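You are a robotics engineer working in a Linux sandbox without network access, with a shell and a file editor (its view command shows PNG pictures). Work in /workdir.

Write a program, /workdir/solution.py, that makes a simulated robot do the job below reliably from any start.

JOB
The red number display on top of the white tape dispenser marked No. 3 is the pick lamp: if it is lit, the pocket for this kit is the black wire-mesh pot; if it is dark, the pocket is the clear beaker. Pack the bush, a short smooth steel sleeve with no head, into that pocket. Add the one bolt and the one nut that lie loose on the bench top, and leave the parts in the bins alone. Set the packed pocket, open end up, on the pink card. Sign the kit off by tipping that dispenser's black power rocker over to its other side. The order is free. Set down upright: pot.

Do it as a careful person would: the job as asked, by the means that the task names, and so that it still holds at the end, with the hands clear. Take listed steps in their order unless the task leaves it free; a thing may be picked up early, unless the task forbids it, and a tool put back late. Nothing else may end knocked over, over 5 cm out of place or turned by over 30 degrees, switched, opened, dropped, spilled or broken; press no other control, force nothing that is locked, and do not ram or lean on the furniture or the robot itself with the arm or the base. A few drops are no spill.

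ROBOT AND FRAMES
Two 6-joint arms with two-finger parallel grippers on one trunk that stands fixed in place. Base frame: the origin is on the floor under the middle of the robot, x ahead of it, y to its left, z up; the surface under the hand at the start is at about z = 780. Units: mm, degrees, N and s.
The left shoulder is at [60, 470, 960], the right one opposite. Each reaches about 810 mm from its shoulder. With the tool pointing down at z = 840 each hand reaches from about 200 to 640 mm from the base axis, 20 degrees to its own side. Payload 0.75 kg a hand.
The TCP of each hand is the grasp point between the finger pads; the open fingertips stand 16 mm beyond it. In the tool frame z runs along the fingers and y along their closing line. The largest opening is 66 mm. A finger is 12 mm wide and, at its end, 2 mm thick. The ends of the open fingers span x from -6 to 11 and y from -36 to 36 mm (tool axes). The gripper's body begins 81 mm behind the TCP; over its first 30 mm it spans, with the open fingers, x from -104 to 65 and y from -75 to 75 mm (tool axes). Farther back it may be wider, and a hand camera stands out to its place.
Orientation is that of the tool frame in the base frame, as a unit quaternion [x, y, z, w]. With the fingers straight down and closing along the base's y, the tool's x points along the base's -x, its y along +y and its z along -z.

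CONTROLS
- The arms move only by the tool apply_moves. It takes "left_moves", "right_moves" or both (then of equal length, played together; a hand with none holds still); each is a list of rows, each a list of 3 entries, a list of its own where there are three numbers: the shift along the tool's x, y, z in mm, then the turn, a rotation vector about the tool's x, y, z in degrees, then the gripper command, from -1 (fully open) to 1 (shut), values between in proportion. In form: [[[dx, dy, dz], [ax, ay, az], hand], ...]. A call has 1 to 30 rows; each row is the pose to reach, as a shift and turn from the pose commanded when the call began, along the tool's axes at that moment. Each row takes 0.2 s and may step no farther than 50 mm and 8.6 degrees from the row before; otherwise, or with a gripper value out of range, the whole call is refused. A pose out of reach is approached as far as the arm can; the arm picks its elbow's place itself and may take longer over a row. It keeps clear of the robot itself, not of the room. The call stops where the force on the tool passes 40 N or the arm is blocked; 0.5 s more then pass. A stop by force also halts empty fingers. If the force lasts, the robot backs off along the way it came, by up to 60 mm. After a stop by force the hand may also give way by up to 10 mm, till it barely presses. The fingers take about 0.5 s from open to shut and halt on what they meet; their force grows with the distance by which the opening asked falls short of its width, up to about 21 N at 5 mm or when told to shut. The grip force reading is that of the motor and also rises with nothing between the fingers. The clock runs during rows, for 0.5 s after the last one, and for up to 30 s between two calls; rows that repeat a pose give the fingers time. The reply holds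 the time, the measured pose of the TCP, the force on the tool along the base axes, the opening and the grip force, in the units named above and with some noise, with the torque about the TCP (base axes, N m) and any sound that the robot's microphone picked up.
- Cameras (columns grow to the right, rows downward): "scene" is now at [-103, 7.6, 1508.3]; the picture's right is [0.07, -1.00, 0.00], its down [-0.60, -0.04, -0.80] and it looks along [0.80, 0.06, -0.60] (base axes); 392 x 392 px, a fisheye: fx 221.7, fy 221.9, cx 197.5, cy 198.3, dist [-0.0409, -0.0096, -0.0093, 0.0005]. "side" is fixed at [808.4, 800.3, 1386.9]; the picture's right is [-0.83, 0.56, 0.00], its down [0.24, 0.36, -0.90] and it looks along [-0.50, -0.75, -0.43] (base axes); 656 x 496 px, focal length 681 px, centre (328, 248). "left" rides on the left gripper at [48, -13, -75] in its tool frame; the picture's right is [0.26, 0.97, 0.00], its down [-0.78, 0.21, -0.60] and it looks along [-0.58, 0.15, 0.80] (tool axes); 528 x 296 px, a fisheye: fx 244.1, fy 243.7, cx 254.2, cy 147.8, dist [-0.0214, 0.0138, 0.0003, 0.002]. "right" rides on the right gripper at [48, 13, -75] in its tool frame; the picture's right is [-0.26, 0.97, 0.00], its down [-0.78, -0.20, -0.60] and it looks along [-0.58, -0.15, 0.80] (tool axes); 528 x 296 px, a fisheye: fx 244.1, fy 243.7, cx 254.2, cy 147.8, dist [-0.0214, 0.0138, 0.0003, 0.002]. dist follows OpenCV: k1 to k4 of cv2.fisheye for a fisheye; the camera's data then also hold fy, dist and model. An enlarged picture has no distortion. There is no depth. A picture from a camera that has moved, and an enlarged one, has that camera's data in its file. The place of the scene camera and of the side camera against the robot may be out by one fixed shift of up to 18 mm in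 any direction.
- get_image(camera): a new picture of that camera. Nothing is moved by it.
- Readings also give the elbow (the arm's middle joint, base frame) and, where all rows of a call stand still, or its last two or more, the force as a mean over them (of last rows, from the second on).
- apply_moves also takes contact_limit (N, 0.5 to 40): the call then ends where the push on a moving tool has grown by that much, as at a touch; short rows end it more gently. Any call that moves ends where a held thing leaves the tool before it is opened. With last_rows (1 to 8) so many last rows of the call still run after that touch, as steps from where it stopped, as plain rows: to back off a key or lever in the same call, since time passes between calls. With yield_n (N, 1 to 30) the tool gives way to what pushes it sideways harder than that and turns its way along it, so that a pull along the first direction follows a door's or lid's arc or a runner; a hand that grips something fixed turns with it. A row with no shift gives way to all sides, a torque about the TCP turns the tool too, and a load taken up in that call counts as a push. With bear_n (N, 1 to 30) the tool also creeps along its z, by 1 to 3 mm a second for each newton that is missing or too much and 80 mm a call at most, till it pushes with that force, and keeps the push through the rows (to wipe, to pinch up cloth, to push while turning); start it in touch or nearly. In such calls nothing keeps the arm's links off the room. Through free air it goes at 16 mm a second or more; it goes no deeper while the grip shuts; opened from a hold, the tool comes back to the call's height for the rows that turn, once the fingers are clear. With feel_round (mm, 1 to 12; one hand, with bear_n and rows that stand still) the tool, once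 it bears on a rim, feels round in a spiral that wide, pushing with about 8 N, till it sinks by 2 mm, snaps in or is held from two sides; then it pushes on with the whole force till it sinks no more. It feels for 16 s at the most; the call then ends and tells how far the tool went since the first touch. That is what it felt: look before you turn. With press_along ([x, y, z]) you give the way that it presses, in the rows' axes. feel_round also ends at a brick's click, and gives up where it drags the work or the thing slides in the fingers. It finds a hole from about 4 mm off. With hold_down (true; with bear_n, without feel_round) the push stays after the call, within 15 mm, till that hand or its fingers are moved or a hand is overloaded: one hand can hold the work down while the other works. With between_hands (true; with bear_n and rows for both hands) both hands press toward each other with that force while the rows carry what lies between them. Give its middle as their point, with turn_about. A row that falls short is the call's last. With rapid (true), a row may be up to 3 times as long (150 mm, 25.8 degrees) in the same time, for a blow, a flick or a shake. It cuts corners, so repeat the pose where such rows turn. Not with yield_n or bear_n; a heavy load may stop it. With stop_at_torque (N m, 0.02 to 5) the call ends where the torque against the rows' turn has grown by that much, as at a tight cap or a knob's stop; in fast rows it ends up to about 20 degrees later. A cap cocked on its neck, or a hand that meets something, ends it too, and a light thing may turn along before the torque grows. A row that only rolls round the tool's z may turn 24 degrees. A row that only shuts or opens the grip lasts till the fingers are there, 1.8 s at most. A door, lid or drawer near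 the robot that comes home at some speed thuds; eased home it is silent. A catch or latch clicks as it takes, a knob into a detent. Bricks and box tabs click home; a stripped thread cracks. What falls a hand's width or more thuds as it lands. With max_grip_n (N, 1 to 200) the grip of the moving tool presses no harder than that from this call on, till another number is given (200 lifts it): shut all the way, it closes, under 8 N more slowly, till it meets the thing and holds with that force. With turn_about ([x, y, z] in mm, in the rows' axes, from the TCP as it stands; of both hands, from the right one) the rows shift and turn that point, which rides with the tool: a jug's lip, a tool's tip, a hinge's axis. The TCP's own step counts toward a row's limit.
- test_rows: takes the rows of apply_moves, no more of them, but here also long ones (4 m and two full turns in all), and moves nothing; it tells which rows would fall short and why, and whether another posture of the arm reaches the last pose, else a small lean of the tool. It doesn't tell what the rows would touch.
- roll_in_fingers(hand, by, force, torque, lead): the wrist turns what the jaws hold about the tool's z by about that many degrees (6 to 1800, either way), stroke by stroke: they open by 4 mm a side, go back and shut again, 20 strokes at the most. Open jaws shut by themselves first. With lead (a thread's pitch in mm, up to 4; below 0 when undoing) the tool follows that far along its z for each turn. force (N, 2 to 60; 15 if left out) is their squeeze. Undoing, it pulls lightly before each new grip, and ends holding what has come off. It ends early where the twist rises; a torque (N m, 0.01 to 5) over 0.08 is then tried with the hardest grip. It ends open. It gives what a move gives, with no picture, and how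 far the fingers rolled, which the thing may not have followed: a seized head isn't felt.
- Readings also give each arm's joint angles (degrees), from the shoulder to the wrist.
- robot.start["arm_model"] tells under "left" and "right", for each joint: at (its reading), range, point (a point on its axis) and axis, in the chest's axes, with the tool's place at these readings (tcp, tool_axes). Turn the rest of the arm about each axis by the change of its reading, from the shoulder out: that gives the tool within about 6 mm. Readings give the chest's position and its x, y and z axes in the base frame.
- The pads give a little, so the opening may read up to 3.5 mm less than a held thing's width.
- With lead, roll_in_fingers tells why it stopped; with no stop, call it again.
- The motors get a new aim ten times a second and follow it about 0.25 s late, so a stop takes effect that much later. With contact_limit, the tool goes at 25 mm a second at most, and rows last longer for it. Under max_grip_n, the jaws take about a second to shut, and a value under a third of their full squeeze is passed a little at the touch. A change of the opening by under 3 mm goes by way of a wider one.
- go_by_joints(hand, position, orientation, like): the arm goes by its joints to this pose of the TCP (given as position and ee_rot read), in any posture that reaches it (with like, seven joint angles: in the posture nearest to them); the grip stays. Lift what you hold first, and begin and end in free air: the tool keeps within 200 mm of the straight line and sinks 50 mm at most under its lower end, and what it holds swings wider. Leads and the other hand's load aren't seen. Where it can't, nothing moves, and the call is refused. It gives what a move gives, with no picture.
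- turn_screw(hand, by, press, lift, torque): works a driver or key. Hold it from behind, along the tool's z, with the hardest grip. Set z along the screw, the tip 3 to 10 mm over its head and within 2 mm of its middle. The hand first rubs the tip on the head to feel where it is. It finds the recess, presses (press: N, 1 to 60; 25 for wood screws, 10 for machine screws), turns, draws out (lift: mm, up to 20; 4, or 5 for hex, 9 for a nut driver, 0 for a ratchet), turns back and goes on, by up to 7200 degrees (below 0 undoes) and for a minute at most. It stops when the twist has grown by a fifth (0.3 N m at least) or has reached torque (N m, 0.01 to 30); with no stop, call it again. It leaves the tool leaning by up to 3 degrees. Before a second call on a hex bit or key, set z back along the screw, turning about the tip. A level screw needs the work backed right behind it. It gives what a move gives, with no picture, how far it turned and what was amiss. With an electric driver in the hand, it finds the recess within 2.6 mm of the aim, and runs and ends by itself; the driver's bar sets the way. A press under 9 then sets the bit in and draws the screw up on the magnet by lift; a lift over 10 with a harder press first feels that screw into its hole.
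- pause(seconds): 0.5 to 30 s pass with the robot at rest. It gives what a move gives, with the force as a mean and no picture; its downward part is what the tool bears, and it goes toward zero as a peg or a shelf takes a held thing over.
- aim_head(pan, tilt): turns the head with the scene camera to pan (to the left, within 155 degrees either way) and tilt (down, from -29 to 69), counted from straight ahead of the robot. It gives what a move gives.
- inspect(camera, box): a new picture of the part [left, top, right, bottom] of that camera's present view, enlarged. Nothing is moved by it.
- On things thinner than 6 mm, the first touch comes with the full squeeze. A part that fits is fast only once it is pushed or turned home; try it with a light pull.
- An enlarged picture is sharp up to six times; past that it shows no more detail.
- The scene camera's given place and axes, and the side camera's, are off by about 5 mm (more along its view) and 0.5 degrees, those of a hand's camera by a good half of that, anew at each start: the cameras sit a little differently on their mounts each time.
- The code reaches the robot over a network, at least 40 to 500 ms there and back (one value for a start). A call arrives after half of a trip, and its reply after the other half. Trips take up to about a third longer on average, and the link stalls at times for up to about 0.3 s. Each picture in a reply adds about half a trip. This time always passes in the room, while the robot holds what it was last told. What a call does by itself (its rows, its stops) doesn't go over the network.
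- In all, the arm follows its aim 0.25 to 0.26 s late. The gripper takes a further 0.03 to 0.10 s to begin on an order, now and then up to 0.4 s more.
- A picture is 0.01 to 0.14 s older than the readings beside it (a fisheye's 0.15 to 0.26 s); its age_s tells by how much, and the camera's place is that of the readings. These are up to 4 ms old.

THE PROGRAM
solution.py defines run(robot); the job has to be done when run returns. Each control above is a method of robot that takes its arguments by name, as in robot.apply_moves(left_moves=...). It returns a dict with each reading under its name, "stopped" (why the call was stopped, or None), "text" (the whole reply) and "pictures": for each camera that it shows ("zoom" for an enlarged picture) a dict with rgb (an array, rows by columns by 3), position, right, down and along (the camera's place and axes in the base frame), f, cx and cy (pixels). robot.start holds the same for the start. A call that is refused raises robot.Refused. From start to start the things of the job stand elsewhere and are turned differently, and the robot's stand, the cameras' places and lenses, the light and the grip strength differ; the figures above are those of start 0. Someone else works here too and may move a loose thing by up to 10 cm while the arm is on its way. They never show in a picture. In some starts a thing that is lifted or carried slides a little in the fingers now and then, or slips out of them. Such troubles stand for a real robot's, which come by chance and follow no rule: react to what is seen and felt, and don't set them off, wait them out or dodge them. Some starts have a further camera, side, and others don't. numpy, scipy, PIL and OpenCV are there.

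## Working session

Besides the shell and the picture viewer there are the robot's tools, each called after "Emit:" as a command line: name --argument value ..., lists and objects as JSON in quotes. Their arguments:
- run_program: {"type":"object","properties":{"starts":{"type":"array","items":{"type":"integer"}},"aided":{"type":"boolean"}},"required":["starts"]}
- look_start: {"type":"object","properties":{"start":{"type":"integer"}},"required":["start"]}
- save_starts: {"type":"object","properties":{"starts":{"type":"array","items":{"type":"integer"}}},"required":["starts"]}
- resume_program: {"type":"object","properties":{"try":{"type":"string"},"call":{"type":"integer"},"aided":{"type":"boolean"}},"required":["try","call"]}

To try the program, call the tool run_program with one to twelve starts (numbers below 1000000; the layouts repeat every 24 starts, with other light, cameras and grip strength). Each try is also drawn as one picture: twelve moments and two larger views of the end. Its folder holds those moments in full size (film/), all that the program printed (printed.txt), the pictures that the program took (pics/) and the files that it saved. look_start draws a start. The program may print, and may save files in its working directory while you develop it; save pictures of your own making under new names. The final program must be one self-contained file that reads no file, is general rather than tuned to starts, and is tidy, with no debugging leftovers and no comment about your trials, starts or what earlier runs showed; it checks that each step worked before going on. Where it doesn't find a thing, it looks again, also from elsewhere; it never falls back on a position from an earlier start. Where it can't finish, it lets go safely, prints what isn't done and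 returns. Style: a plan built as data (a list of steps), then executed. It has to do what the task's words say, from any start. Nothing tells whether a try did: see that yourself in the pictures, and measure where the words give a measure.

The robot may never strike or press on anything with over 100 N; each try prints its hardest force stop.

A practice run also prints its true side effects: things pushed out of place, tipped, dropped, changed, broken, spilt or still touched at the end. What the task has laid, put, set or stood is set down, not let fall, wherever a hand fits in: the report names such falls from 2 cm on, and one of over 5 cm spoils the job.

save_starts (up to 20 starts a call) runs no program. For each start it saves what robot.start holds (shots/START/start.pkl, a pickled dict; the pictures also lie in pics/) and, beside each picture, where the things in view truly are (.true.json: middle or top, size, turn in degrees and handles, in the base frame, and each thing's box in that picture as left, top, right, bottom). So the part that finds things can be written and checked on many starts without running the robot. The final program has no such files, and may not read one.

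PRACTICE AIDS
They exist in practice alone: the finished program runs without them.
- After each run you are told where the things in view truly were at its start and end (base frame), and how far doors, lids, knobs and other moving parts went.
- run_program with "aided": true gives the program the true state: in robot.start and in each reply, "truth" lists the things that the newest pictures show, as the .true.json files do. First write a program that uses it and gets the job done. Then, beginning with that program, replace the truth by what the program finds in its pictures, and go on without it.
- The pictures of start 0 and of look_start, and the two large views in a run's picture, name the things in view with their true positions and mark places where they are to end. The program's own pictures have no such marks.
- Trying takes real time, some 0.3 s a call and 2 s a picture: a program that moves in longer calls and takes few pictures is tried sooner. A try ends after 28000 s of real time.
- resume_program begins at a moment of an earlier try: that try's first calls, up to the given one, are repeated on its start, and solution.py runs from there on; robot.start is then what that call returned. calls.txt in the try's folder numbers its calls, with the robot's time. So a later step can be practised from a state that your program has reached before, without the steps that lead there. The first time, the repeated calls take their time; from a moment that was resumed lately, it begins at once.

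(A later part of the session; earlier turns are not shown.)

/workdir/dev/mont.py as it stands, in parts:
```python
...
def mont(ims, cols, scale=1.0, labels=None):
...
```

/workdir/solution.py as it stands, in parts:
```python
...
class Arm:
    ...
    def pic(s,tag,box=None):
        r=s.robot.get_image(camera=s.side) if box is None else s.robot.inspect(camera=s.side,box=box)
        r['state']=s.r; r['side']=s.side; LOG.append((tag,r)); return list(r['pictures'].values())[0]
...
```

```bash
cd /workdir; df -h . | tail -1; mkdir -p src; cat > src/10_head.py <<'E'
"""Pack a bush, a bolt and a nut into the pocket that the pick lamp names, set the pocket
on the pink card and tip the tape dispenser's power rocker.

The head camera surveys the bench, a plan is built from what it shows as a list of steps,
and the steps are carried out under the eye of the hand cameras. Each step checks its own
result; after a failed step, and after the last one, the bench is surveyed anew.

Units are mm, degrees and N. A pose is the array [x, y, z, yaw, lean x, lean y]: the point
between the fingertips, the hand's turn about the vertical, and the angles by which the
fingers point away from straight down.
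"""
from collections import namedtuple
from functools import lru_cache

import cv2
import numpy as np
from scipy import ndimage, optimize
from scipy.spatial.transform import Rotation

BENCH = 780.0
SIDES = ("right", "left")


class Setback(Exception):
    """A step did not work out, so the bench has to be surveyed again."""


def heading(degrees):
    angle = np.radians(degrees)
    return np.stack([np.cos(angle), np.sin(angle)], axis=-1)


def bearing(vector):
    return float(np.degrees(np.arctan2(vector[1], vector[0])))


def wrapped(degrees, period=360.0):
    return (degrees + period / 2) % period - period / 2


def distance(a, b):
    return float(np.hypot(a[0] - b[0], a[1] - b[1]))

E
cat > src/40_arm.py <<'E'

# ---------------------------------------------------------------------------- arms

TIP = np.array([3.0, 0.0, 16.0])
FULL_OPENING = 66.0
STRAIGHT_DOWN = np.diag([-1.0, 1.0, -1.0])


def make_pose(xy, z, yaw, lean=(0.0, 0.0)):
    return np.array([xy[0], xy[1], z, yaw, lean[0], lean[1]], dtype=float)


def shifted(pose, shift):
    return pose + np.pad(np.asarray(shift, dtype=float), (0, 6 - len(shift)))


def at_height(pose, z):
    return shifted(pose, (0.0, 0.0, z - pose[2]))


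def turn_matrix(vector):
    return cv2.Rodrigues(np.radians(np.asarray(vector, dtype=float)))[0]


def turn_vector(matrix):
    return Rotation.from_matrix(matrix).as_rotvec(degrees=True)


def tool_axes(pose):
    return turn_matrix((pose[5], -pose[4], 0.0)) @ turn_matrix((0.0, 0.0, pose[3])) @ STRAIGHT_DOWN


def tool_frame(pose):
    axes = tool_axes(pose)
    return pose[:3] - axes @ TIP, axes


class Chain:
    """The kinematics of one arm."""

    JOINTS = [0, 1, 3, 4, 5, 6]
    LONGEST, COMFORTABLE, SHORTEST = 585.0, 560.0, 200.0

    def __init__(self, start, side):
        model = start["arm_model"][side]
        chest, origin = np.array(start["chest axes"]).T, np.array(start["chest position"])
        self.rest = np.array(model["at"])[self.JOINTS]
        self.limits = np.array(model["range"])[self.JOINTS]
        self.points = np.array(model["point"])[self.JOINTS] @ chest.T + origin
        axes = np.array(model["axis"])[self.JOINTS] @ chest.T
        self.axes = axes / np.linalg.norm(axes, axis=1, keepdims=True)
        self.tcp = chest @ model["tcp"] + origin
        self.tool = chest @ Rotation.from_matrix(np.array(model["tool_axes"]).T).as_matrix()
        self.shoulder = self.points[1]
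        self.hand_length = float((self.tcp - self.points[4]) @ self.tool[:, 2])

    def forward(self, joints):
        """The TCP, the tool's axes and the Jacobian at these joint angles."""
        turn, shift, axes, points = np.eye(3), np.zeros(3), [], []
        for axis, point, angle in zip(self.axes, self.points, joints - self.rest):
            axes.append(turn @ axis)
            points.append(turn @ point + shift)
            step = turn_matrix(axis * angle)
            shift, turn = shift + turn @ (point - step @ point), turn @ step
        tcp, axes = turn @ self.tcp + shift, np.array(axes)
        jacobian = np.vstack([np.radians(np.cross(axes, tcp - points)).T, axes.T])
        return tcp, turn @ self.tool, jacobian

    def inverse(self, tcp, axes, joints):
        for _ in range(40):
            now, now_axes, jacobian = self.forward(joints)
            error = np.r_[tcp - now, turn_vector(axes @ now_axes.T)]
            if np.abs(error).max() < 0.01:
                return joints
            step = np.linalg.solve(jacobian.T @ jacobian + 1e-4 * np.eye(6), jacobian.T @ error)
            joints = joints + step * min(1.0, 12.0 / np.abs(step).max())
        raise Setback("a pose is out of the arm's reach")

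    def azimuth(self, xy):
        return bearing(np.asarray(xy[:2]) - self.shoulder[:2])

    def near_yaw(self, yaw, xy):
        """The same turn of the hand, counted so that the wrist stays within its range."""
        return self.azimuth(xy) + wrapped(yaw - self.azimuth(xy))

    def stretch(self, pose):
        tcp, axes = tool_frame(pose)
        return float(np.linalg.norm(tcp - self.hand_length * axes[:, 2] - self.shoulder))

    def reaches(self, pose):
        outward = pose[4:] @ heading(self.azimuth(pose))
        return (self.SHORTEST < self.stretch(pose) < self.LONGEST and outward > -35.0
                and abs(pose[3] - self.azimuth(pose)) < 150.0)

    def eased(self, pose, most=45):
        """The pose, leant outward as far as it takes to spare the arm a full stretch."""
        outward = np.r_[0.0, 0.0, 0.0, 0.0, heading(self.azimuth(pose))]
        for lean in range(most):
            if self.stretch(pose + lean * outward) < self.COMFORTABLE:
                return pose + lean * outward
        return pose + most * outward


class Arm:
    """Moves one arm along straight lines and makes up for the friction in its joints."""

    # How far each joint's command has to lead its angle before the joint gives.
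    LEAD_RISING = np.array([0.12, -0.35, -0.10, 0.12, 0.12, 0.15])
    LEAD_FALLING = np.array([-0.12, -1.80, -0.55, -0.10, -0.18, -0.15])

    def __init__(self, robot, side):
        self.robot, self.side = robot, side
        self.chain = Chain(robot.start, side)
        self.home = make_pose((300.0, self.chain.shoulder[1]), 1135.0, 0.0)
        self.grip = -1.0
        self.read(robot.start)
        self.command = (self.tcp, self.axes)

    def read(self, reply):
        self.tcp = np.array(reply[self.side + "_position"])
        self.axes = Rotation.from_quat(reply[self.side + "_ee_rot"]).as_matrix()
        self.opening = reply[self.side + "_opening"]
        self.force = np.array(reply[self.side + "_ft_force"])
        angles = np.array(reply[self.side + "_joint angles"])[Chain.JOINTS]
        self.joints = self.chain.inverse(self.tcp, self.axes, angles)
        fingers, tip = self.axes[:, 2], self.tcp + self.axes @ TIP
        lean = heading(bearing(fingers)) * np.degrees(np.arccos(np.clip(-fingers[2], -1.0, 1.0)))
        level = turn_matrix((-lean[1], lean[0], 0.0)) @ self.axes
        self.pose = make_pose(tip, tip[2], self.chain.near_yaw(bearing(-level[:, 0]), tip), lean)

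    def jump(self, pose):
        """Goes by the joints through free air; the commanded pose is then known exactly."""
        tcp, axes = tool_frame(pose)
        self.read(self.robot.go_by_joints(
            hand=self.side, position=tcp.tolist(),
            orientation=Rotation.from_matrix(axes).as_quat().tolist()))
        self.command = (tcp, axes)

    def commands_through(self, poses, step):
        joints, last = self.joints, self.pose
        lead = self.chain.inverse(*self.command, joints) - joints
        lowest, highest = np.minimum(lead, self.LEAD_FALLING), np.maximum(lead, self.LEAD_RISING)
        commands = []
        for pose in poses:
            change = pose - last
            count = max(1.0, np.linalg.norm(change[:3]) / step, np.linalg.norm(change[3:]) / 5.0)
            for share in np.linspace(0.0, 1.0, int(np.ceil(count)) + 1)[1:]:
                onward = self.chain.inverse(*tool_frame(last + share * change), joints)
                lead = np.clip(lead + 6.0 * (onward - joints), lowest, highest)
                joints = onward
                commands.append(self.chain.forward(joints + lead)[:2])
            last = pose
        return commands

    def play(self, commands, **options):
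        """Sends commanded tool frames as rows; returns why they were stopped, if they were."""
        for first in range(0, len(commands), 30):
            origin, axes = self.command
            batch = commands[first:first + 30]
            rows = [[(axes.T @ (tcp - origin)).tolist(), turn_vector(axes.T @ turn).tolist(), self.grip]
                    for tcp, turn in batch]
            reply = self.robot.apply_moves(**{self.side + "_moves": rows}, **options)
            self.read(reply)
            if reply["stopped"]:
                self.command = (self.tcp, self.axes)
                return reply["stopped"]
            self.command = batch[-1]
        return None

    def move(self, *poses, step=26.0):
        stopped = self.play(self.commands_through(poses, step))
        if stopped:
            raise Setback(f"the {self.side} arm was stopped: {stopped}")

    def settle(self, pose, within=1.2, step=26.0):
        """Moves to the pose and corrects till the readings agree with it."""
        for _ in range(4):
            self.move(pose, step=step)
            if distance(self.pose, pose) < within and abs(self.pose[2] - pose[2]) < 3.0:
                return

    def feel(self, pose, force, step=3.0):
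        """Creeps toward the pose; tells whether something was touched on the way."""
        return self.play(self.commands_through([pose], step), contact_limit=force) is not None

    def set_opening(self, opening):
        self.grip = float(np.clip(1.0 - 2.0 * opening / FULL_OPENING, -1.0, 1.0))
        self.play([self.command] * 3)

E
cat > dev/shim.py <<'E'


# ---- development shim: logs every call
import pickle as _pk, time as _tm, builtins as _bi, traceback as _tb
_LOG=[]
class _Logged:
    def __init__(s,robot): s._r=robot; s.Refused=robot.Refused; s.start=robot.start; s._add('start',{},robot.start)
    def _add(s,name,k,r):
        r=dict(r); r['pictures']={c:{**p,'rgb':cv2.imencode('.png',p['rgb'])[1]} for c,p in r.get('pictures',{}).items()}
        _LOG.append((name,k,r))
    def __getattr__(s,name):
        def call(**k):
            r=getattr(s._r,name)(**k); s._add(name,k,r); return r
        return call
def note(tag,**k): _LOG.append(('note',{'tag':tag,**k},{}))
def print(*a): _bi.print(f'[{len(_LOG)}]',*a)
_run=run
def run(robot):
    try: _run(_Logged(robot))
    finally: _pk.dump(_LOG,open('log.pkl','wb'))
E
cat > dev/probe3.py <<'E'
np.set_printoptions(precision=1,suppress=True,linewidth=200)
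def px(pic,P):
    d=np.asarray(P,float)-pic['position']; x,y,z=d@pic['right'],d@pic['down'],d@pic['along']
    r=np.hypot(x,y); t=np.arctan2(r,z); k=pic['dist']; s=t*(1+k[0]*t*t+k[1]*t**4)/r
    return pic['cx']+pic['f']*x*s,pic['cy']+pic['f']*y*s
def run(robot):
    T={t['name']:t for t in robot.start['truth']}
    A=Arm(robot,'right'); B=Arm(robot,'left')
    robot.aim_head(pan=0,tilt=48)
    A.jump(A.home); B.jump(B.home)
    sc=robot.get_image(camera='scene')['pictures']['scene']
    def sz(tag,P,h=33,names=()):
        u,v=px(sc,P); note(tag); r=robot.inspect(camera='scene',box=[int(u-h),int(v-h),int(u+h),int(v+h)])
        for t in r['truth']:
            if t['name'] in names: print('     ',tag,t['name'],t['centre'],t.get('yaw'),t.get('tilt'),t.get('foot_top_z'),t.get('now'))
    def hp(a,tag): note(tag); robot.get_image(camera=a.side)
    def show(a,tag,want=None): print(tag,a.pose,'' if want is None else f'err {a.pose-want}','F',a.force,'w',a.opening)
    pot=np.array(T['pen pot']['centre']); sw=np.array(T['third dispenser power switch']['centre']); card=np.array(T['index card']['centre'])
    # positioning accuracy
    p=make_pose((350,-250),930,30); A.move(p); show(A,'move',p)
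    for d in ((0,0,-60),(3,0,0),(-3,0,0),(0,4,0),(0,0,6),(0,0,-6),(-2,-2,0)):
        p=shifted(p,d); A.move(p); show(A,str(d),p)
    A.move(at_height(p,930))
    for name,depth in (('nut',838),('bolt',880)):
        t=T[name]; c=t['centre']; yaw=wrapped(t['yaw']-30,180 if name=='bolt' else 60)+30
        A.set_opening(38); p=make_pose(c,930,yaw); A.move(A.chain.eased(p)); A.settle(at_height(p,812)); show(A,'hover',at_height(p,812))
        print(A.feel(at_height(p,768),4)); show(A,'touch',at_height(p,780)); hp(A,name+' touch')
        A.set_opening(0); show(A,'shut'); hp(A,name+' shut')
        A.move(A.chain.eased(at_height(p,920))); q=make_pose(pot,920,A.chain.azimuth(pot)); A.settle(A.chain.eased(q)); show(A,'over'); hp(A,name+' over')
        A.settle(A.chain.eased(at_height(q,885))); hp(A,name+' entry')
        print(A.feel(at_height(q,depth),5)); show(A,'in',at_height(q,depth)); hp(A,name+' in'); sz('in',pot,names=(name,'pen pot'))
        A.set_opening(A.opening+5); show(A,'released'); sz('rel',pot,names=(name,'pen pot')); A.set_opening(3)
        A.move(A.chain.eased(at_height(q,930)))
    # pot pinch
    az=A.chain.azimuth(pot)
    for tag,dirn,pitch in (('near',az+180,0),('side',az+90,25)):
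        yaw=A.chain.near_yaw(dirn-90,pot)
        p=make_pose(pot[:2]+38*heading(dirn),853,yaw,pitch*heading(yaw))
        A.set_opening(26); A.move(A.chain.eased(at_height(p,915))); hp(A,tag+' above'); A.settle(p); show(A,tag,p); hp(A,tag+' down')
        A.set_opening(0); show(A,'pinch'); sz(tag+' pinch',pot,names=('pen pot',)); hp(A,tag+' pinch')
        A.move(shifted(p,(0,0,14))); show(A,'lift'); sz(tag+' lift',pot,names=('pen pot',))
        A.move(shifted(p,(-60,0,14)),step=12); show(A,'carry'); sz(tag+' carry',pot,names=('pen pot',)); hp(A,tag+' carry')
        A.move(shifted(p,(0,0,14)),step=12); show(A,'carry'); sz(tag+' back',pot,names=('pen pot',))
        print(A.feel(shifted(p,(0,0,-8)),4,2)); show(A,'set',p); sz(tag+' set',pot,names=('pen pot',))
        A.set_opening(22); A.move(A.chain.eased(at_height(p,925))); sz(tag+' left',pot,names=('pen pot',))
    A.move(make_pose((300,-150),1050,90)); sz('shape',[300,-150,1130],60); note('shapepose',tcp=A.tcp,axes=A.axes)
    A.move(A.home)
    B.set_opening(0)
    p=make_pose(sw[:2]+[0,-7],941,0,(38,0)); z=tool_axes(p)[:,2]
    B.move(shifted(p,(-90,0,130))); hp(B,'sw far'); B.settle(shifted(p,(-25,0,45))); hp(B,'sw mid'); B.settle(shifted(p,(0,0,14))); show(B,'sw hover',p); hp(B,'sw near'); sz('sw hover',sw)
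    print(B.feel(shifted(p,(0,0,-14)),8,2)); show(B,'pressed',p); hp(B,'sw pressed'); sz('sw pressed',sw,names=('third dispenser power switch',))
    B.move(shifted(B.pose,(0,0,30)),shifted(p,(-90,0,130)),B.home); sz('sw after',sw,names=('third dispenser power switch',))
E
cat src/10_head.py src/40_arm.py dev/probe3.py dev/shim.py > solution.py
cat > dev/logs.py <<'E'
import pickle, cv2, numpy as np, glob, re
def load(run):
    if not run.startswith('runs'): run='runs/'+run
    return pickle.load(open(run+'/log.pkl','rb'))
def pic_of(r):
    p=dict(list(r['pictures'].values())[0]); p['rgb']=cv2.imdecode(p['rgb'],1); return p
def tagged(L):
    tag=None; state=None
    for i,(n,k,r) in enumerate(L):
        if n=='note': tag=k
        elif 'left_position' in r: state=r
        if n in('get_image','inspect'): yield i,(tag or {'tag':''}),k,r,state
E
cat > dev/showlog.py <<'E'
import sys,re; sys.path.insert(0,'dev')
from logs import *; from mont import mont
ims=[];lb=[]
for run in sys.argv[1].split(','):
  for i,t,k,r,s in tagged(load(run)):
    name=f"{i} {t['tag']} {k['camera'][0]}"
    if re.search(sys.argv[2],name): ims.append(pic_of(r)['rgb'][...,::-1]); lb.append(name)
cv2.imwrite(sys.argv[5] if len(sys.argv)>5 else 'view/a.png',mont(ims,int(sys.argv[3]),float(sys.argv[4]),lb))
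E
```

```text
/dev/vda        252G  1.7G   80G   3% /
```

Emit:
run_program --starts '[9]' --aided true

```text
start 9: the program ran to its end; ended at 129 s after 126 calls; force stops 0; side effects: none; picture: runs/006_start9/film.png
truly, at the start (base frame, mm): steel spacer middle [445.0, -339.0, 785.0], turned -54.0 degrees; pen pot middle [459.0, -156.0, 829.0], turned -67.0 degrees; bolt middle [340.0, -134.0, 789.0], turned -50.0 degrees; nut middle [356.0, -340.0, 784.0], turned -1.0 degrees; index card middle [452.0, 26.0, 781.0], turned 124.0 degrees; third dispenser power switch middle [698.0, 279.0, 939.0], turned to 7.0 degrees (shut -7.0, open 7.0)
truly, at the end (base frame, mm): steel spacer middle [445.0, -339.0, 785.0], turned -54.0 degrees; pen pot middle [464.0, -154.0, 829.0], turned -70.0 degrees; bolt middle [358.0, -66.0, 789.0], turned -39.0 degrees; nut middle [356.0, -340.0, 784.0], turned -1.0 degrees; index card middle [452.0, 26.0, 781.0], turned 124.0 degrees; third dispenser power switch middle [698.0, 279.0, 939.0], turned to 7.0 degrees (shut -7.0, open 7.0); lab beaker middle [493.0, -439.0, 827.0], turned -90.0 degrees
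truly, parts that move: third dispenser power switch turns from -7 (shut) to 7 (open) degrees: 7 at the start, 7 to 7 on the way, 7 at the end; pressure roller wheel turns from 0 (shut) to 360 (open) degrees: 1.3 at the start, 1.3 to 1.3 on the way, 1.3 at the end; third dispenser mode switch turns from -7 (shut) to 7 (open) degrees: -7 at the start, -7 to -7 on the way, -7 at the end; third dispenser reel hub turns from 0 (shut) to 360 (open) degrees: 0 at the start, 0 to 0 on the way, 0 at the end; third dispenser roller knob turns from -70 (shut) to 70 (open) degrees: 70 at the start, 70 to 70 on the way, 70 at the end; third dispenser feed key slides from 0 (shut) to 2 (open) mm: -0 at the start, -0 to -0 on the way, -0 at the end; third dispenser tab length key slides from 0 (shut) to 2 (open) mm: -0 at the start, -0 to -0 on the way, -0 at the end; third dispenser short length key slides from 0 (shut) to 2 (open) mm: -0 at the start, -0 to -0 on the way, -0 at the end
8.4    0.2    0.2] err [-0.4 -0.3 -2.   0.2  0.2  0.2] F [0.2 0.7 4.2] w 26.1
[86] pinch [ 428.6 -179.9  850.   128.4    0.1   -0. ]  F [-3.2 -4.   4.9] w 2.4
[88]       near pinch pen pot [459.0, -154.0, 830.0] -64.0 2 [780.0, 881.0] None
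[91] lift [ 428.5 -179.8  871.2  128.     0.2    0.3]  F [-1.1 -0.5 -8.4] w 2.4
[93]       near lift pen pot [460.0, -154.0, 852.0] -65.0 2 [802.0, 903.0] None
[94] carry [ 370.8 -178.1  873.7  128.3    0.9    0.3]  F [13.2 12.  -3.2] w 2.4
[96]       near carry pen pot [402.0, -152.0, 855.0] -64.0 3 [804.0, 906.0] None
[99] carry [ 427.1 -177.   876.4  128.3    0.9    0.7]  F [-13.2  -9.2  -2.9] w 2.4
[101]       near back pen pot [459.0, -151.0, 857.0] -65.0 3 [806.0, 909.0] None
[102] True
[102] set [ 425.9 -179.8  872.8  128.4    0.2    0.2] err [-3.2 -0.3 19.8  0.2  0.2  0.2] F [-9.4 -7.7 -4.6] w 2.4
[104]       near set pen pot [457.0, -154.0, 854.0] -65.0 3 [803.0, 904.0] None
[108]       near left pen pot [462.0, -152.0, 829.0] -63.0 0 [780.0, 878.0] None
[114] side [ 435.6 -126.7  852.2   38.4   19.7   15.4] err [ 0.1 -0.6 -0.8  0.2  0.1 -0. ] F [-7.5 -7.4  2.1] w 26.8
[117] pinch [ 435.5 -126.7  851.4   38.4   19.6   15.3]  F [-6.2 -7.3  2.9] w 4.1
[119]       side pinch pen pot [459.0, -155.0, 835.0] -71.0 10 [777.0, 892.0] None
[122] lift [ 438.8 -122.9  871.3   38.2   19.7   15.5]  F [-0.8 -0.6 -9. ] w 4.1
[124]       side lift pen pot [463.0, -151.0, 855.0] -71.0 9 [798.0, 913.0] None
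[125] carry [ 378.5 -126.4  874.2   37.9   20.    15.9]  F [10.9 11.3 -5.1] w 4.1
[127]       side carry pen pot [402.0, -154.0, 857.0] -71.0 9 [800.0, 914.0] None
[130] carry [ 438.2 -124.2  878.    37.9   20.1   16.1]  F [-12.1  -9.3  -1.2] w 4.1
[132]       side back pen pot [462.0, -152.0, 861.0] -71.0 9 [804.0, 918.0] None
[133] True
[133] set [ 438.1 -124.7  875.5   37.9   19.9   15.9] err [ 2.7  1.5 22.5 -0.3  0.3  0.4] F [-4.2 -4.9 -2.8] w 4.1
[135]       side set pen pot [462.0, -153.0, 858.0] -71.0 9 [801.0, 916.0] None
[139]       side left pen pot [464.0, -154.0, 829.0] -70.0 0 [780.0, 878.0] None
[158] sw hover [697.2 271.2 953.4  -0.1  37.7   0.3] err [-0.8 -0.8 12.4 -0.1 -0.3  0.3] F [ 0.7  0.6 -7.3] w 0.0
[163] True
[163] pressed [696.7 271.5 953.9   0.   37.6   0.5] err [-1.3 -0.5 12.9  0.  -0.4  0.5] F [-17.3   7.8  -6. ] w 0.0
[167]       sw pressed third dispenser power switch [698.0, 279.0, 939.0] None None None 7.0
[170]       sw after third dispenser power switch [698.0, 279.0, 939.0] None None None 7.0
```

```bash
cd /workdir; head -32 runs/006_start9/printed.txt | cut -c1-200; python3 dev/showlog.py 006_start9 'nut|bolt|near (above|down|pinch|carry)|side (pinch)|shape|sw (far|mid|near)' 4 0.9
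```

```text
[6] move [ 349.4 -251.9  930.7   29.9    0.1    0. ] err [-0.6 -1.9  0.7 -0.1  0.1  0. ] F [-9.  -7.6 -1.8] w 66.2
[7] (0, 0, -60) [ 350.8 -248.4  870.5   30.     0.1   -0.1] err [ 0.8  1.6  0.5  0.   0.1 -0.1] F [3.3 0.2 5.9] w 66.2
[8] (3, 0, 0) [ 351.8 -249.4  868.9   30.1   -0.1   -0.1] err [-1.2  0.6 -1.1  0.1 -0.1 -0.1] F [-10.3  -6.4  -0.1] w 66.2
[9] (-3, 0, 0) [ 350.8 -249.   869.7   29.8   -0.1    0.2] err [ 0.8  1.  -0.3 -0.2 -0.1  0.2] F [11.7  8.3 -2.5] w 66.2
[10] (0, 4, 0) [ 350.5 -247.6  870.3   29.7    0.1    0.1] err [ 0.5 -1.6  0.3 -0.3  0.1  0.1] F [-8.9 -7.7 -2.2] w 66.2
[11] (0, 0, 6) [ 350.2 -244.8  875.3   30.1   -0.1   -0.3] err [ 0.2  1.2 -0.7  0.1 -0.1 -0.3] F [ 0.3 -0.3 -8.9] w 66.2
[12] (0, 0, -6) [ 351.  -244.9  872.1   30.2    0.4    0.1] err [1.  1.1 2.1 0.2 0.4 0.1] F [3.4 3.3 5.1] w 66.2
[13] (-2, -2, 0) [ 348.4 -248.1  869.3   30.2   -0.1   -0. ] err [ 0.4 -0.1 -0.7  0.2 -0.1 -0. ] F [11.4 10.1 -2. ] w 66.2
[19] hover [ 355.7 -339.3  810.7   59.4    0.1   -0.1] err [-0.3  0.7 -1.3  0.4  0.1 -0.1] F [-0.5 -1.9 -7.2] w 38.0
[20] True
[20] touch [ 357.8 -337.5  811.5   59.3    0.7    0.2] err [ 1.8  2.5 31.5  0.3  0.7  0.2] F [-0.7  0.4 -0.7] w 38.0
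[23] shut [ 357.9 -337.5  811.5   59.3    0.7    0.2]  F [4.1 2.6 1.1] w 0.2
[28] over [ 459.3 -155.2  921.4   38.     0.    -0.1]  F [-1.4 -2.3  2. ] w 0.2
[34] True
[34] in [ 458.8 -154.6  882.6   38.2   -0.1   -0. ] err [-0.2  1.4 44.6 -0.  -0.1 -0. ] F [6.  5.1 0.3] w 0.2
[38]       in pen pot [459.0, -156.0, 829.0] -67.0 0 [780.0, 878.0] None
[38]       in nut [356.0, -340.0, 784.0] -1.0 0 [780.0, 788.0] None
[39] released [ 458.6 -154.4  882.6   38.2   -0.1    0.1]  F [-1.7  0.  -1.1] w 6.1
[41]       rel pen pot [459.0, -156.0, 829.0] -67.0 0 [780.0, 878.0] None
[41]       rel nut [356.0, -340.0, 784.0] -1.0 0 [780.0, 788.0] None
[49] hover [ 340.3 -133.8  810.4  -50.2   -0.    -0.1] err [ 0.3  0.2 -1.6 -0.2 -0.  -0.1] F [11.  11.8 -4.2] w 37.8
[50] True
[50] touch [ 341.9 -132.1  809.1  -49.8    0.6    0.6] err [ 1.9  1.9 29.1  0.2  0.6  0.6] F [-3.9 -3.1 -0.8] w 37.8
[53] shut [ 341.4 -131.9  809.2  -49.7    0.5    0.8]  F [-3.  -1.9 -1.2] w 0.0
[59] over [ 460.1 -156.1  919.8   38.2    0.1    0. ]  F [ 0.6 -0.4  2.6] w 0.0
[68] True
[68] in [ 460.9 -155.4  884.1   38.1    0.4    0.4] err [ 1.9  0.6  4.1 -0.1  0.4  0.4] F [-2.2 -3.  -0.6] w 0.0
[72]       in pen pot [459.0, -156.0, 829.0] -67.0 0 [780.0, 878.0] None
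[72]       in bolt [358.0, -66.0, 789.0] -39.0 0 [780.0, 797.0] None
[73] released [ 460.6 -156.4  884.2   38.2    0.2    0.1]  F [-5.9 -5.2 -2. ] w 6.0
[75]       rel pen pot [459.0, -156.0, 829.0] -67.0 0 [780.0, 878.0] None
[75]       rel bolt [358.0, -66.0, 789.0] -39.0 0 [780.0, 797.0] None
```

View /workdir/view/a.png

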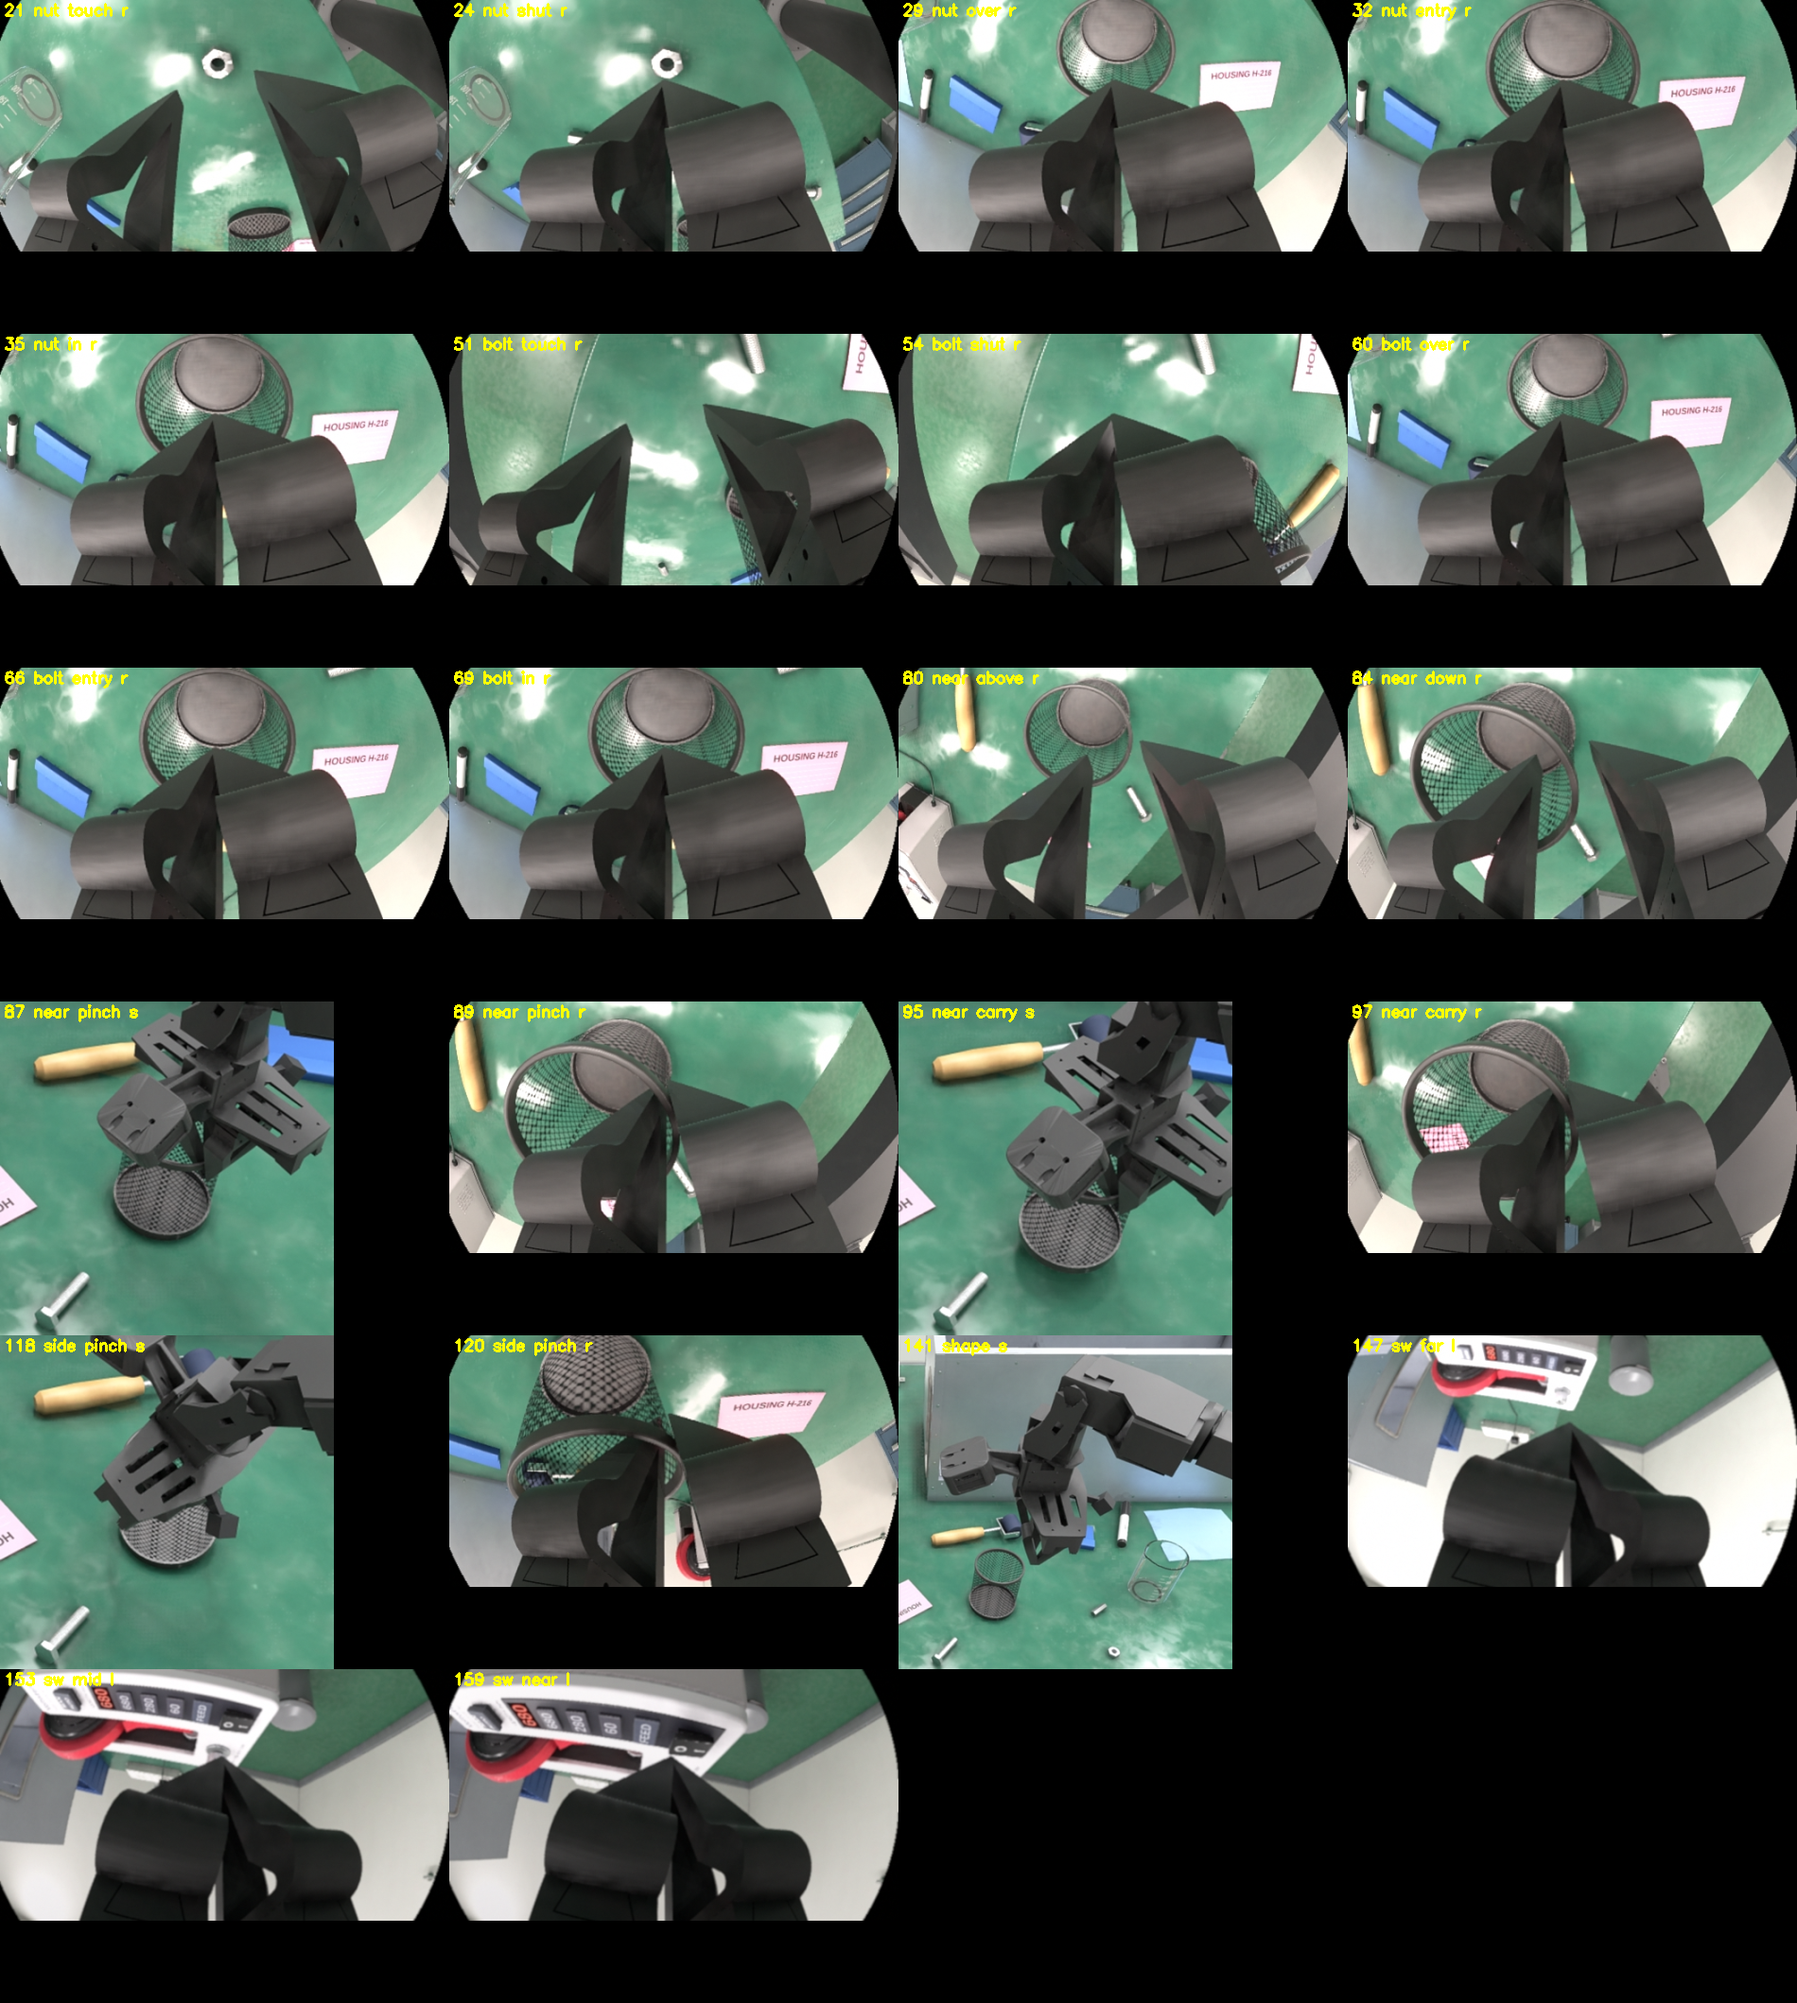

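```bash
cd /workdir; cat > src/15_things.py <<'E'

# ---------------------------------------------------------------------------- the things

Cup = namedtuple("Cup", "name radius height bore")
POT = Cup("pot", 40.0, 98.0, 36.5)
BEAKER = Cup("beaker", 36.0, 95.0, 33.0)

Kind = namedtuple("Kind", "name length grip height period")
BUSH = Kind("bush", 32.0, 10.0, 11.0, 180.0)
BOLT = Kind("bolt", 58.0, 10.0, 17.0, 360.0)
NUT = Kind("nut", 18.5, 16.0, 8.0, 60.0)
KINDS = (BUSH, BOLT, NUT)

CARD_SIZE = (127.0, 76.0)

Found = namedtuple("Found", "xy yaw score")

E
python3 - <<'E'
s=open('/workdir/src/40_arm.py').read()
a=s.index('    def feel('); b=s.index('    def set_opening')
s=s[:a]+'''    def touch_down(self, pose, most=12.0, press=3.5):
        """Sinks to the pose and on, until the soft arm trails by `press`; tells if it did."""
        for depth in np.arange(0.0, most + 0.1, 3.0):
            aim = shifted(pose, (0.0, 0.0, -depth))
            self.move(aim, step=6.0)
            if self.pose[2] - aim[2] > press:
                return True
        return False

'''+s[b:]
open('/workdir/src/40_arm.py','w').write(s)
E
cat > src/50_plan.py <<'E'

# ---------------------------------------------------------------------------- planning

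Post = namedtuple("Post", "xy radius top")
Grasp = namedtuple("Grasp", "cost side pose opening")

TRAVEL = BENCH + 145.0
LOOK_BACK = 110.0


@lru_cache(maxsize=None)
def hand_points(side, opening):
    """Points on the outside of a hand, from the point between its fingertips, in tool axes."""
    points = []
    for back in np.r_[0.0:20.0:4.0, 20.0:98.0:8.0]:
        near, far = min(5.3 + 0.17 * back + max(0.0, back - 50.0), 27.0), min(5.3 + 0.37 * back, 31.0)
        inner, outer = opening / 2 + 0.1 * back, opening / 2 + min(1.0 + 0.45 * back, 27.0)
        points += [(x, sign * y, -back) for x in np.linspace(-far, near, 4)
                   for y in (inner, outer) for sign in (-1, 1)]
    lens = 13.0 if side == "right" else -13.0
    blocks = [((-26, 20), (-76, 76), (-127, -97)),
              ((20, 62), (lens - 11, lens + 11), (-110, -88)),
              ((-140, -60), (-28, 28), (-160, -112)),
              ((-60, 32), (-30, 30), (-200, -108))]
    for block in blocks:
        ticks = [np.linspace(low, high, int((high - low) / 14) + 2) for low, high in block]
        points += np.stack(np.meshgrid(*ticks), axis=-1).reshape(-1, 3).tolist()
    return np.array(points)


def part_posts(kind, found):
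    if kind is NUT:
        return [Post(found.xy, 9.5, BENCH + kind.height)]
    spread = kind.length / 2 - 5.0
    return [Post(found.xy + along * heading(found.yaw), 10.0 if kind is BOLT else 6.0, BENCH + kind.height)
            for along in np.linspace(-spread, spread, 5)]


def cup_post(cup, xy):
    return Post(xy, cup.radius, BENCH + cup.height)


def clearance(side, pose, opening, posts, back):
    """The least gap between the hand and the posts or the tall things at the bench's back."""
    points = pose[:3] + hand_points(side, opening) @ tool_axes(pose).T
    gaps = [back - points[:, 0].max()]
    for post in posts:
        beside = np.linalg.norm(points[:, :2] - post.xy, axis=1) - post.radius
        gaps.append(np.maximum(beside, points[:, 2] - post.top).min())
    return min(gaps)


def look_pose(pose):
    """The pose drawn back along the fingers, from where the hand camera sees the work."""
    fingers = tool_axes(pose)[:, 2]
    return shifted(pose, fingers * LOOK_BACK / fingers[2])


def part_grasp(arm, kind, found, posts, back):
    """The best way for this hand to take the part, or None."""
    chain, best = arm.chain, None
    for turn in np.arange(0.0, 360.0, min(kind.period, 180.0)):
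        yaw = chain.near_yaw(found.yaw + turn, found.xy)
        for pitch in (0, 10, -10, 20, -20, 30, -30, 40):
            for roll in (0, 7, -7, 14, -14):
                pose = make_pose(found.xy, BENCH, yaw, pitch * heading(yaw) + roll * heading(yaw + 90))
                cost = (0.2 * abs(pitch) + 0.7 * abs(roll) + 0.03 * abs(yaw - chain.azimuth(found.xy))
                        + 0.2 * max(0.0, chain.stretch(pose) - chain.COMFORTABLE))
                if (best and cost > best.cost) or not chain.reaches(pose):
                    continue
                way = np.linspace(pose, chain.eased(look_pose(pose)), 3)
                for spare, penalty in ((24.0, 0.0), (14.0, 4.0)):
                    opening = kind.grip + spare
                    gap = min(clearance(arm.side, stage, opening, posts, back) for stage in way)
                    total = cost + penalty + 1.2 * max(0.0, 20.0 - gap)
                    if gap > 1.0 and (best is None or total < best.cost):
                        best = Grasp(total, arm.side, pose, opening)
    return best

E
cat > dev/probe4.py <<'E'
np.set_printoptions(precision=1,suppress=True,linewidth=200)
def px(pic,P):
    d=np.asarray(P,float)-pic['position']; x,y,z=d@pic['right'],d@pic['down'],d@pic['along']
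    r=np.hypot(x,y); t=np.arctan2(r,z); k=pic['dist']; s=t*(1+k[0]*t*t+k[1]*t**4)/r
    return pic['cx']+pic['f']*x*s,pic['cy']+pic['f']*y*s
NAMES={'steel spacer':BUSH,'bolt':BOLT,'nut':NUT}
def run(robot):
    T={}
    def upd(r): T.update({t['name']:t for t in r['truth']}); return r
    upd(robot.start)
    arms={s:Arm(robot,s) for s in SIDES}
    robot.aim_head(pan=0,tilt=48)
    for a in arms.values(): a.jump(a.home)
    note('overview'); sc=upd(robot.get_image(camera='scene'))['pictures']['scene']
    def sz(tag,P,h=33):
        u,v=px(sc,P); note(tag); return upd(robot.inspect(camera='scene',box=[int(u-h),int(v-h),int(u+h),int(v+h)]))
    def hp(a,tag,box=None,**k):
        note(tag,pose=a.pose,**k); upd(robot.get_image(camera=a.side) if box is None else robot.inspect(camera=a.side,box=box))
    for y in (260,30,-200,-430): sz('tile',[410,y,790],40)
    sw=np.array(T['third dispenser power switch']['centre']); sz('dispenser',sw-[0,60,0])
    P=lambda n: np.array(T[n]['centre'][:2]); F=lambda n: Found(P(n),T[n]['yaw'],1)
    for a in arms.values(): hp(a,'home')
    left=list(NAMES); drop=iter((880,836,836))
    for name,kind in NAMES.items():
      for attempt in range(2):
        posts=[cup_post(POT,P('pen pot'))]+([cup_post(BEAKER,P('lab beaker'))] if 'lab beaker' in T else [])
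        for o in left:
            if o!=name: posts+=part_posts(NAMES[o],F(o))
        gs=[g for g in (part_grasp(a,kind,F(name),posts,sw[0]-20) for a in arms.values()) if g]
        if not gs: print(name,'NO GRASP'); break
        can=lambda a: a.chain.stretch(make_pose(P('pen pot'),885,0))<585
        g=min(gs,key=lambda g:g.cost-30*can(arms[g.side])); A=arms[g.side]
        for o in arms.values():
            if o is not A and distance(o.pose,o.home)>20: o.move(o.home)
        A.set_opening(g.opening); look=A.chain.eased(look_pose(g.pose))
        A.move(A.chain.eased(at_height(look,TRAVEL+20)),look); hp(A,'look',kind=kind.name); hp(A,'lookz',[130,0,400,200],kind=kind.name)
        if distance(P(name),g.pose)>8: print(name,'moved'); A.move(A.chain.eased(at_height(look,TRAVEL))); continue
        hov=g.pose+(look_pose(g.pose)-g.pose)*0.25
        A.settle(hov); hp(A,'hover',kind=kind.name); hp(A,'hoverz',[170,0,350,180],kind=kind.name)
        if distance(P(name),g.pose)>8: print(name,'moved late'); A.move(look,A.chain.eased(at_height(look,TRAVEL))); continue
        ok=A.touch_down(g.pose); print(name,g.side,g.pose,g.opening,'cost',round(g.cost),'touch',ok,A.pose-g.pose,A.force); hp(A,'touch',kind=kind.name); hp(A,'touchz',[170,0,350,180],kind=kind.name)
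        A.set_opening(0); hp(A,'shut',kind=kind.name); w=A.opening
        if not can(A) or w<4:
            print('   held',w); A.set_opening(g.opening); A.move(look,A.chain.eased(at_height(look,TRAVEL))); break
        try:
            A.move(look,A.chain.eased(at_height(look,TRAVEL))); hp(A,'lifted',kind=kind.name); hp(A,'liftedz',[170,0,350,180],kind=kind.name)
            pot=P('pen pot'); q=make_pose(pot,TRAVEL,A.chain.azimuth(pot)); A.settle(A.chain.eased(q)); hp(A,'over',kind=kind.name)
            if distance(P('pen pot'),pot)>8: print('pot moved'); pot=P('pen pot'); q=make_pose(pot,TRAVEL,A.chain.azimuth(pot)); A.settle(A.chain.eased(q)); hp(A,'over',kind=kind.name)
            A.settle(at_height(q,890)); hp(A,'entry',kind=kind.name)
            z=next(drop)+(6 if kind is NUT else 0); A.move(at_height(q,z),step=8); hp(A,'inside',kind=kind.name); w2=A.opening; t0=T[name]
            A.set_opening(w2+5); hp(A,'released',kind=kind.name); print('   held',w,w2,A.opening,A.pose-at_height(q,z),t0['foot_top_z'],'->',T[name]['foot_top_z'],T['pen pot']['centre'],T['pen pot']['tilt'])
            A.set_opening(3); A.move(A.chain.eased(at_height(q,TRAVEL))); hp(A,'out',kind=kind.name); left.remove(name)
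        except Setback as e:
            print('   ',e,A.opening,T[name]); A.move(A.chain.eased(at_height(A.pose,TRAVEL)))
        break
    arms['right'].move(arms['right'].home); B=arms['left']; B.move(B.home)
    B.set_opening(0)
    p=make_pose(sw[:2]+[0,-7],941,0,(40,0))
    B.move(shifted(p,(-90,0,130))); hp(B,'sw far'); B.settle(shifted(p,(-35,0,60))); hp(B,'sw mid'); B.settle(shifted(p,(-8,0,22))); hp(B,'sw near'); hp(B,'sw nearz',[170,0,350,180])
    sz('dispenser',sw-[0,60,0])
    B.move(shifted(p,(-90,0,130)),B.home)
    for y in (260,30,-200,-430): sz('tile2',[410,y,790],40)
E
cat src/10_head.py src/15_things.py src/40_arm.py src/50_plan.py dev/probe4.py dev/shim.py > solution.py
```

```text
(no output)
```

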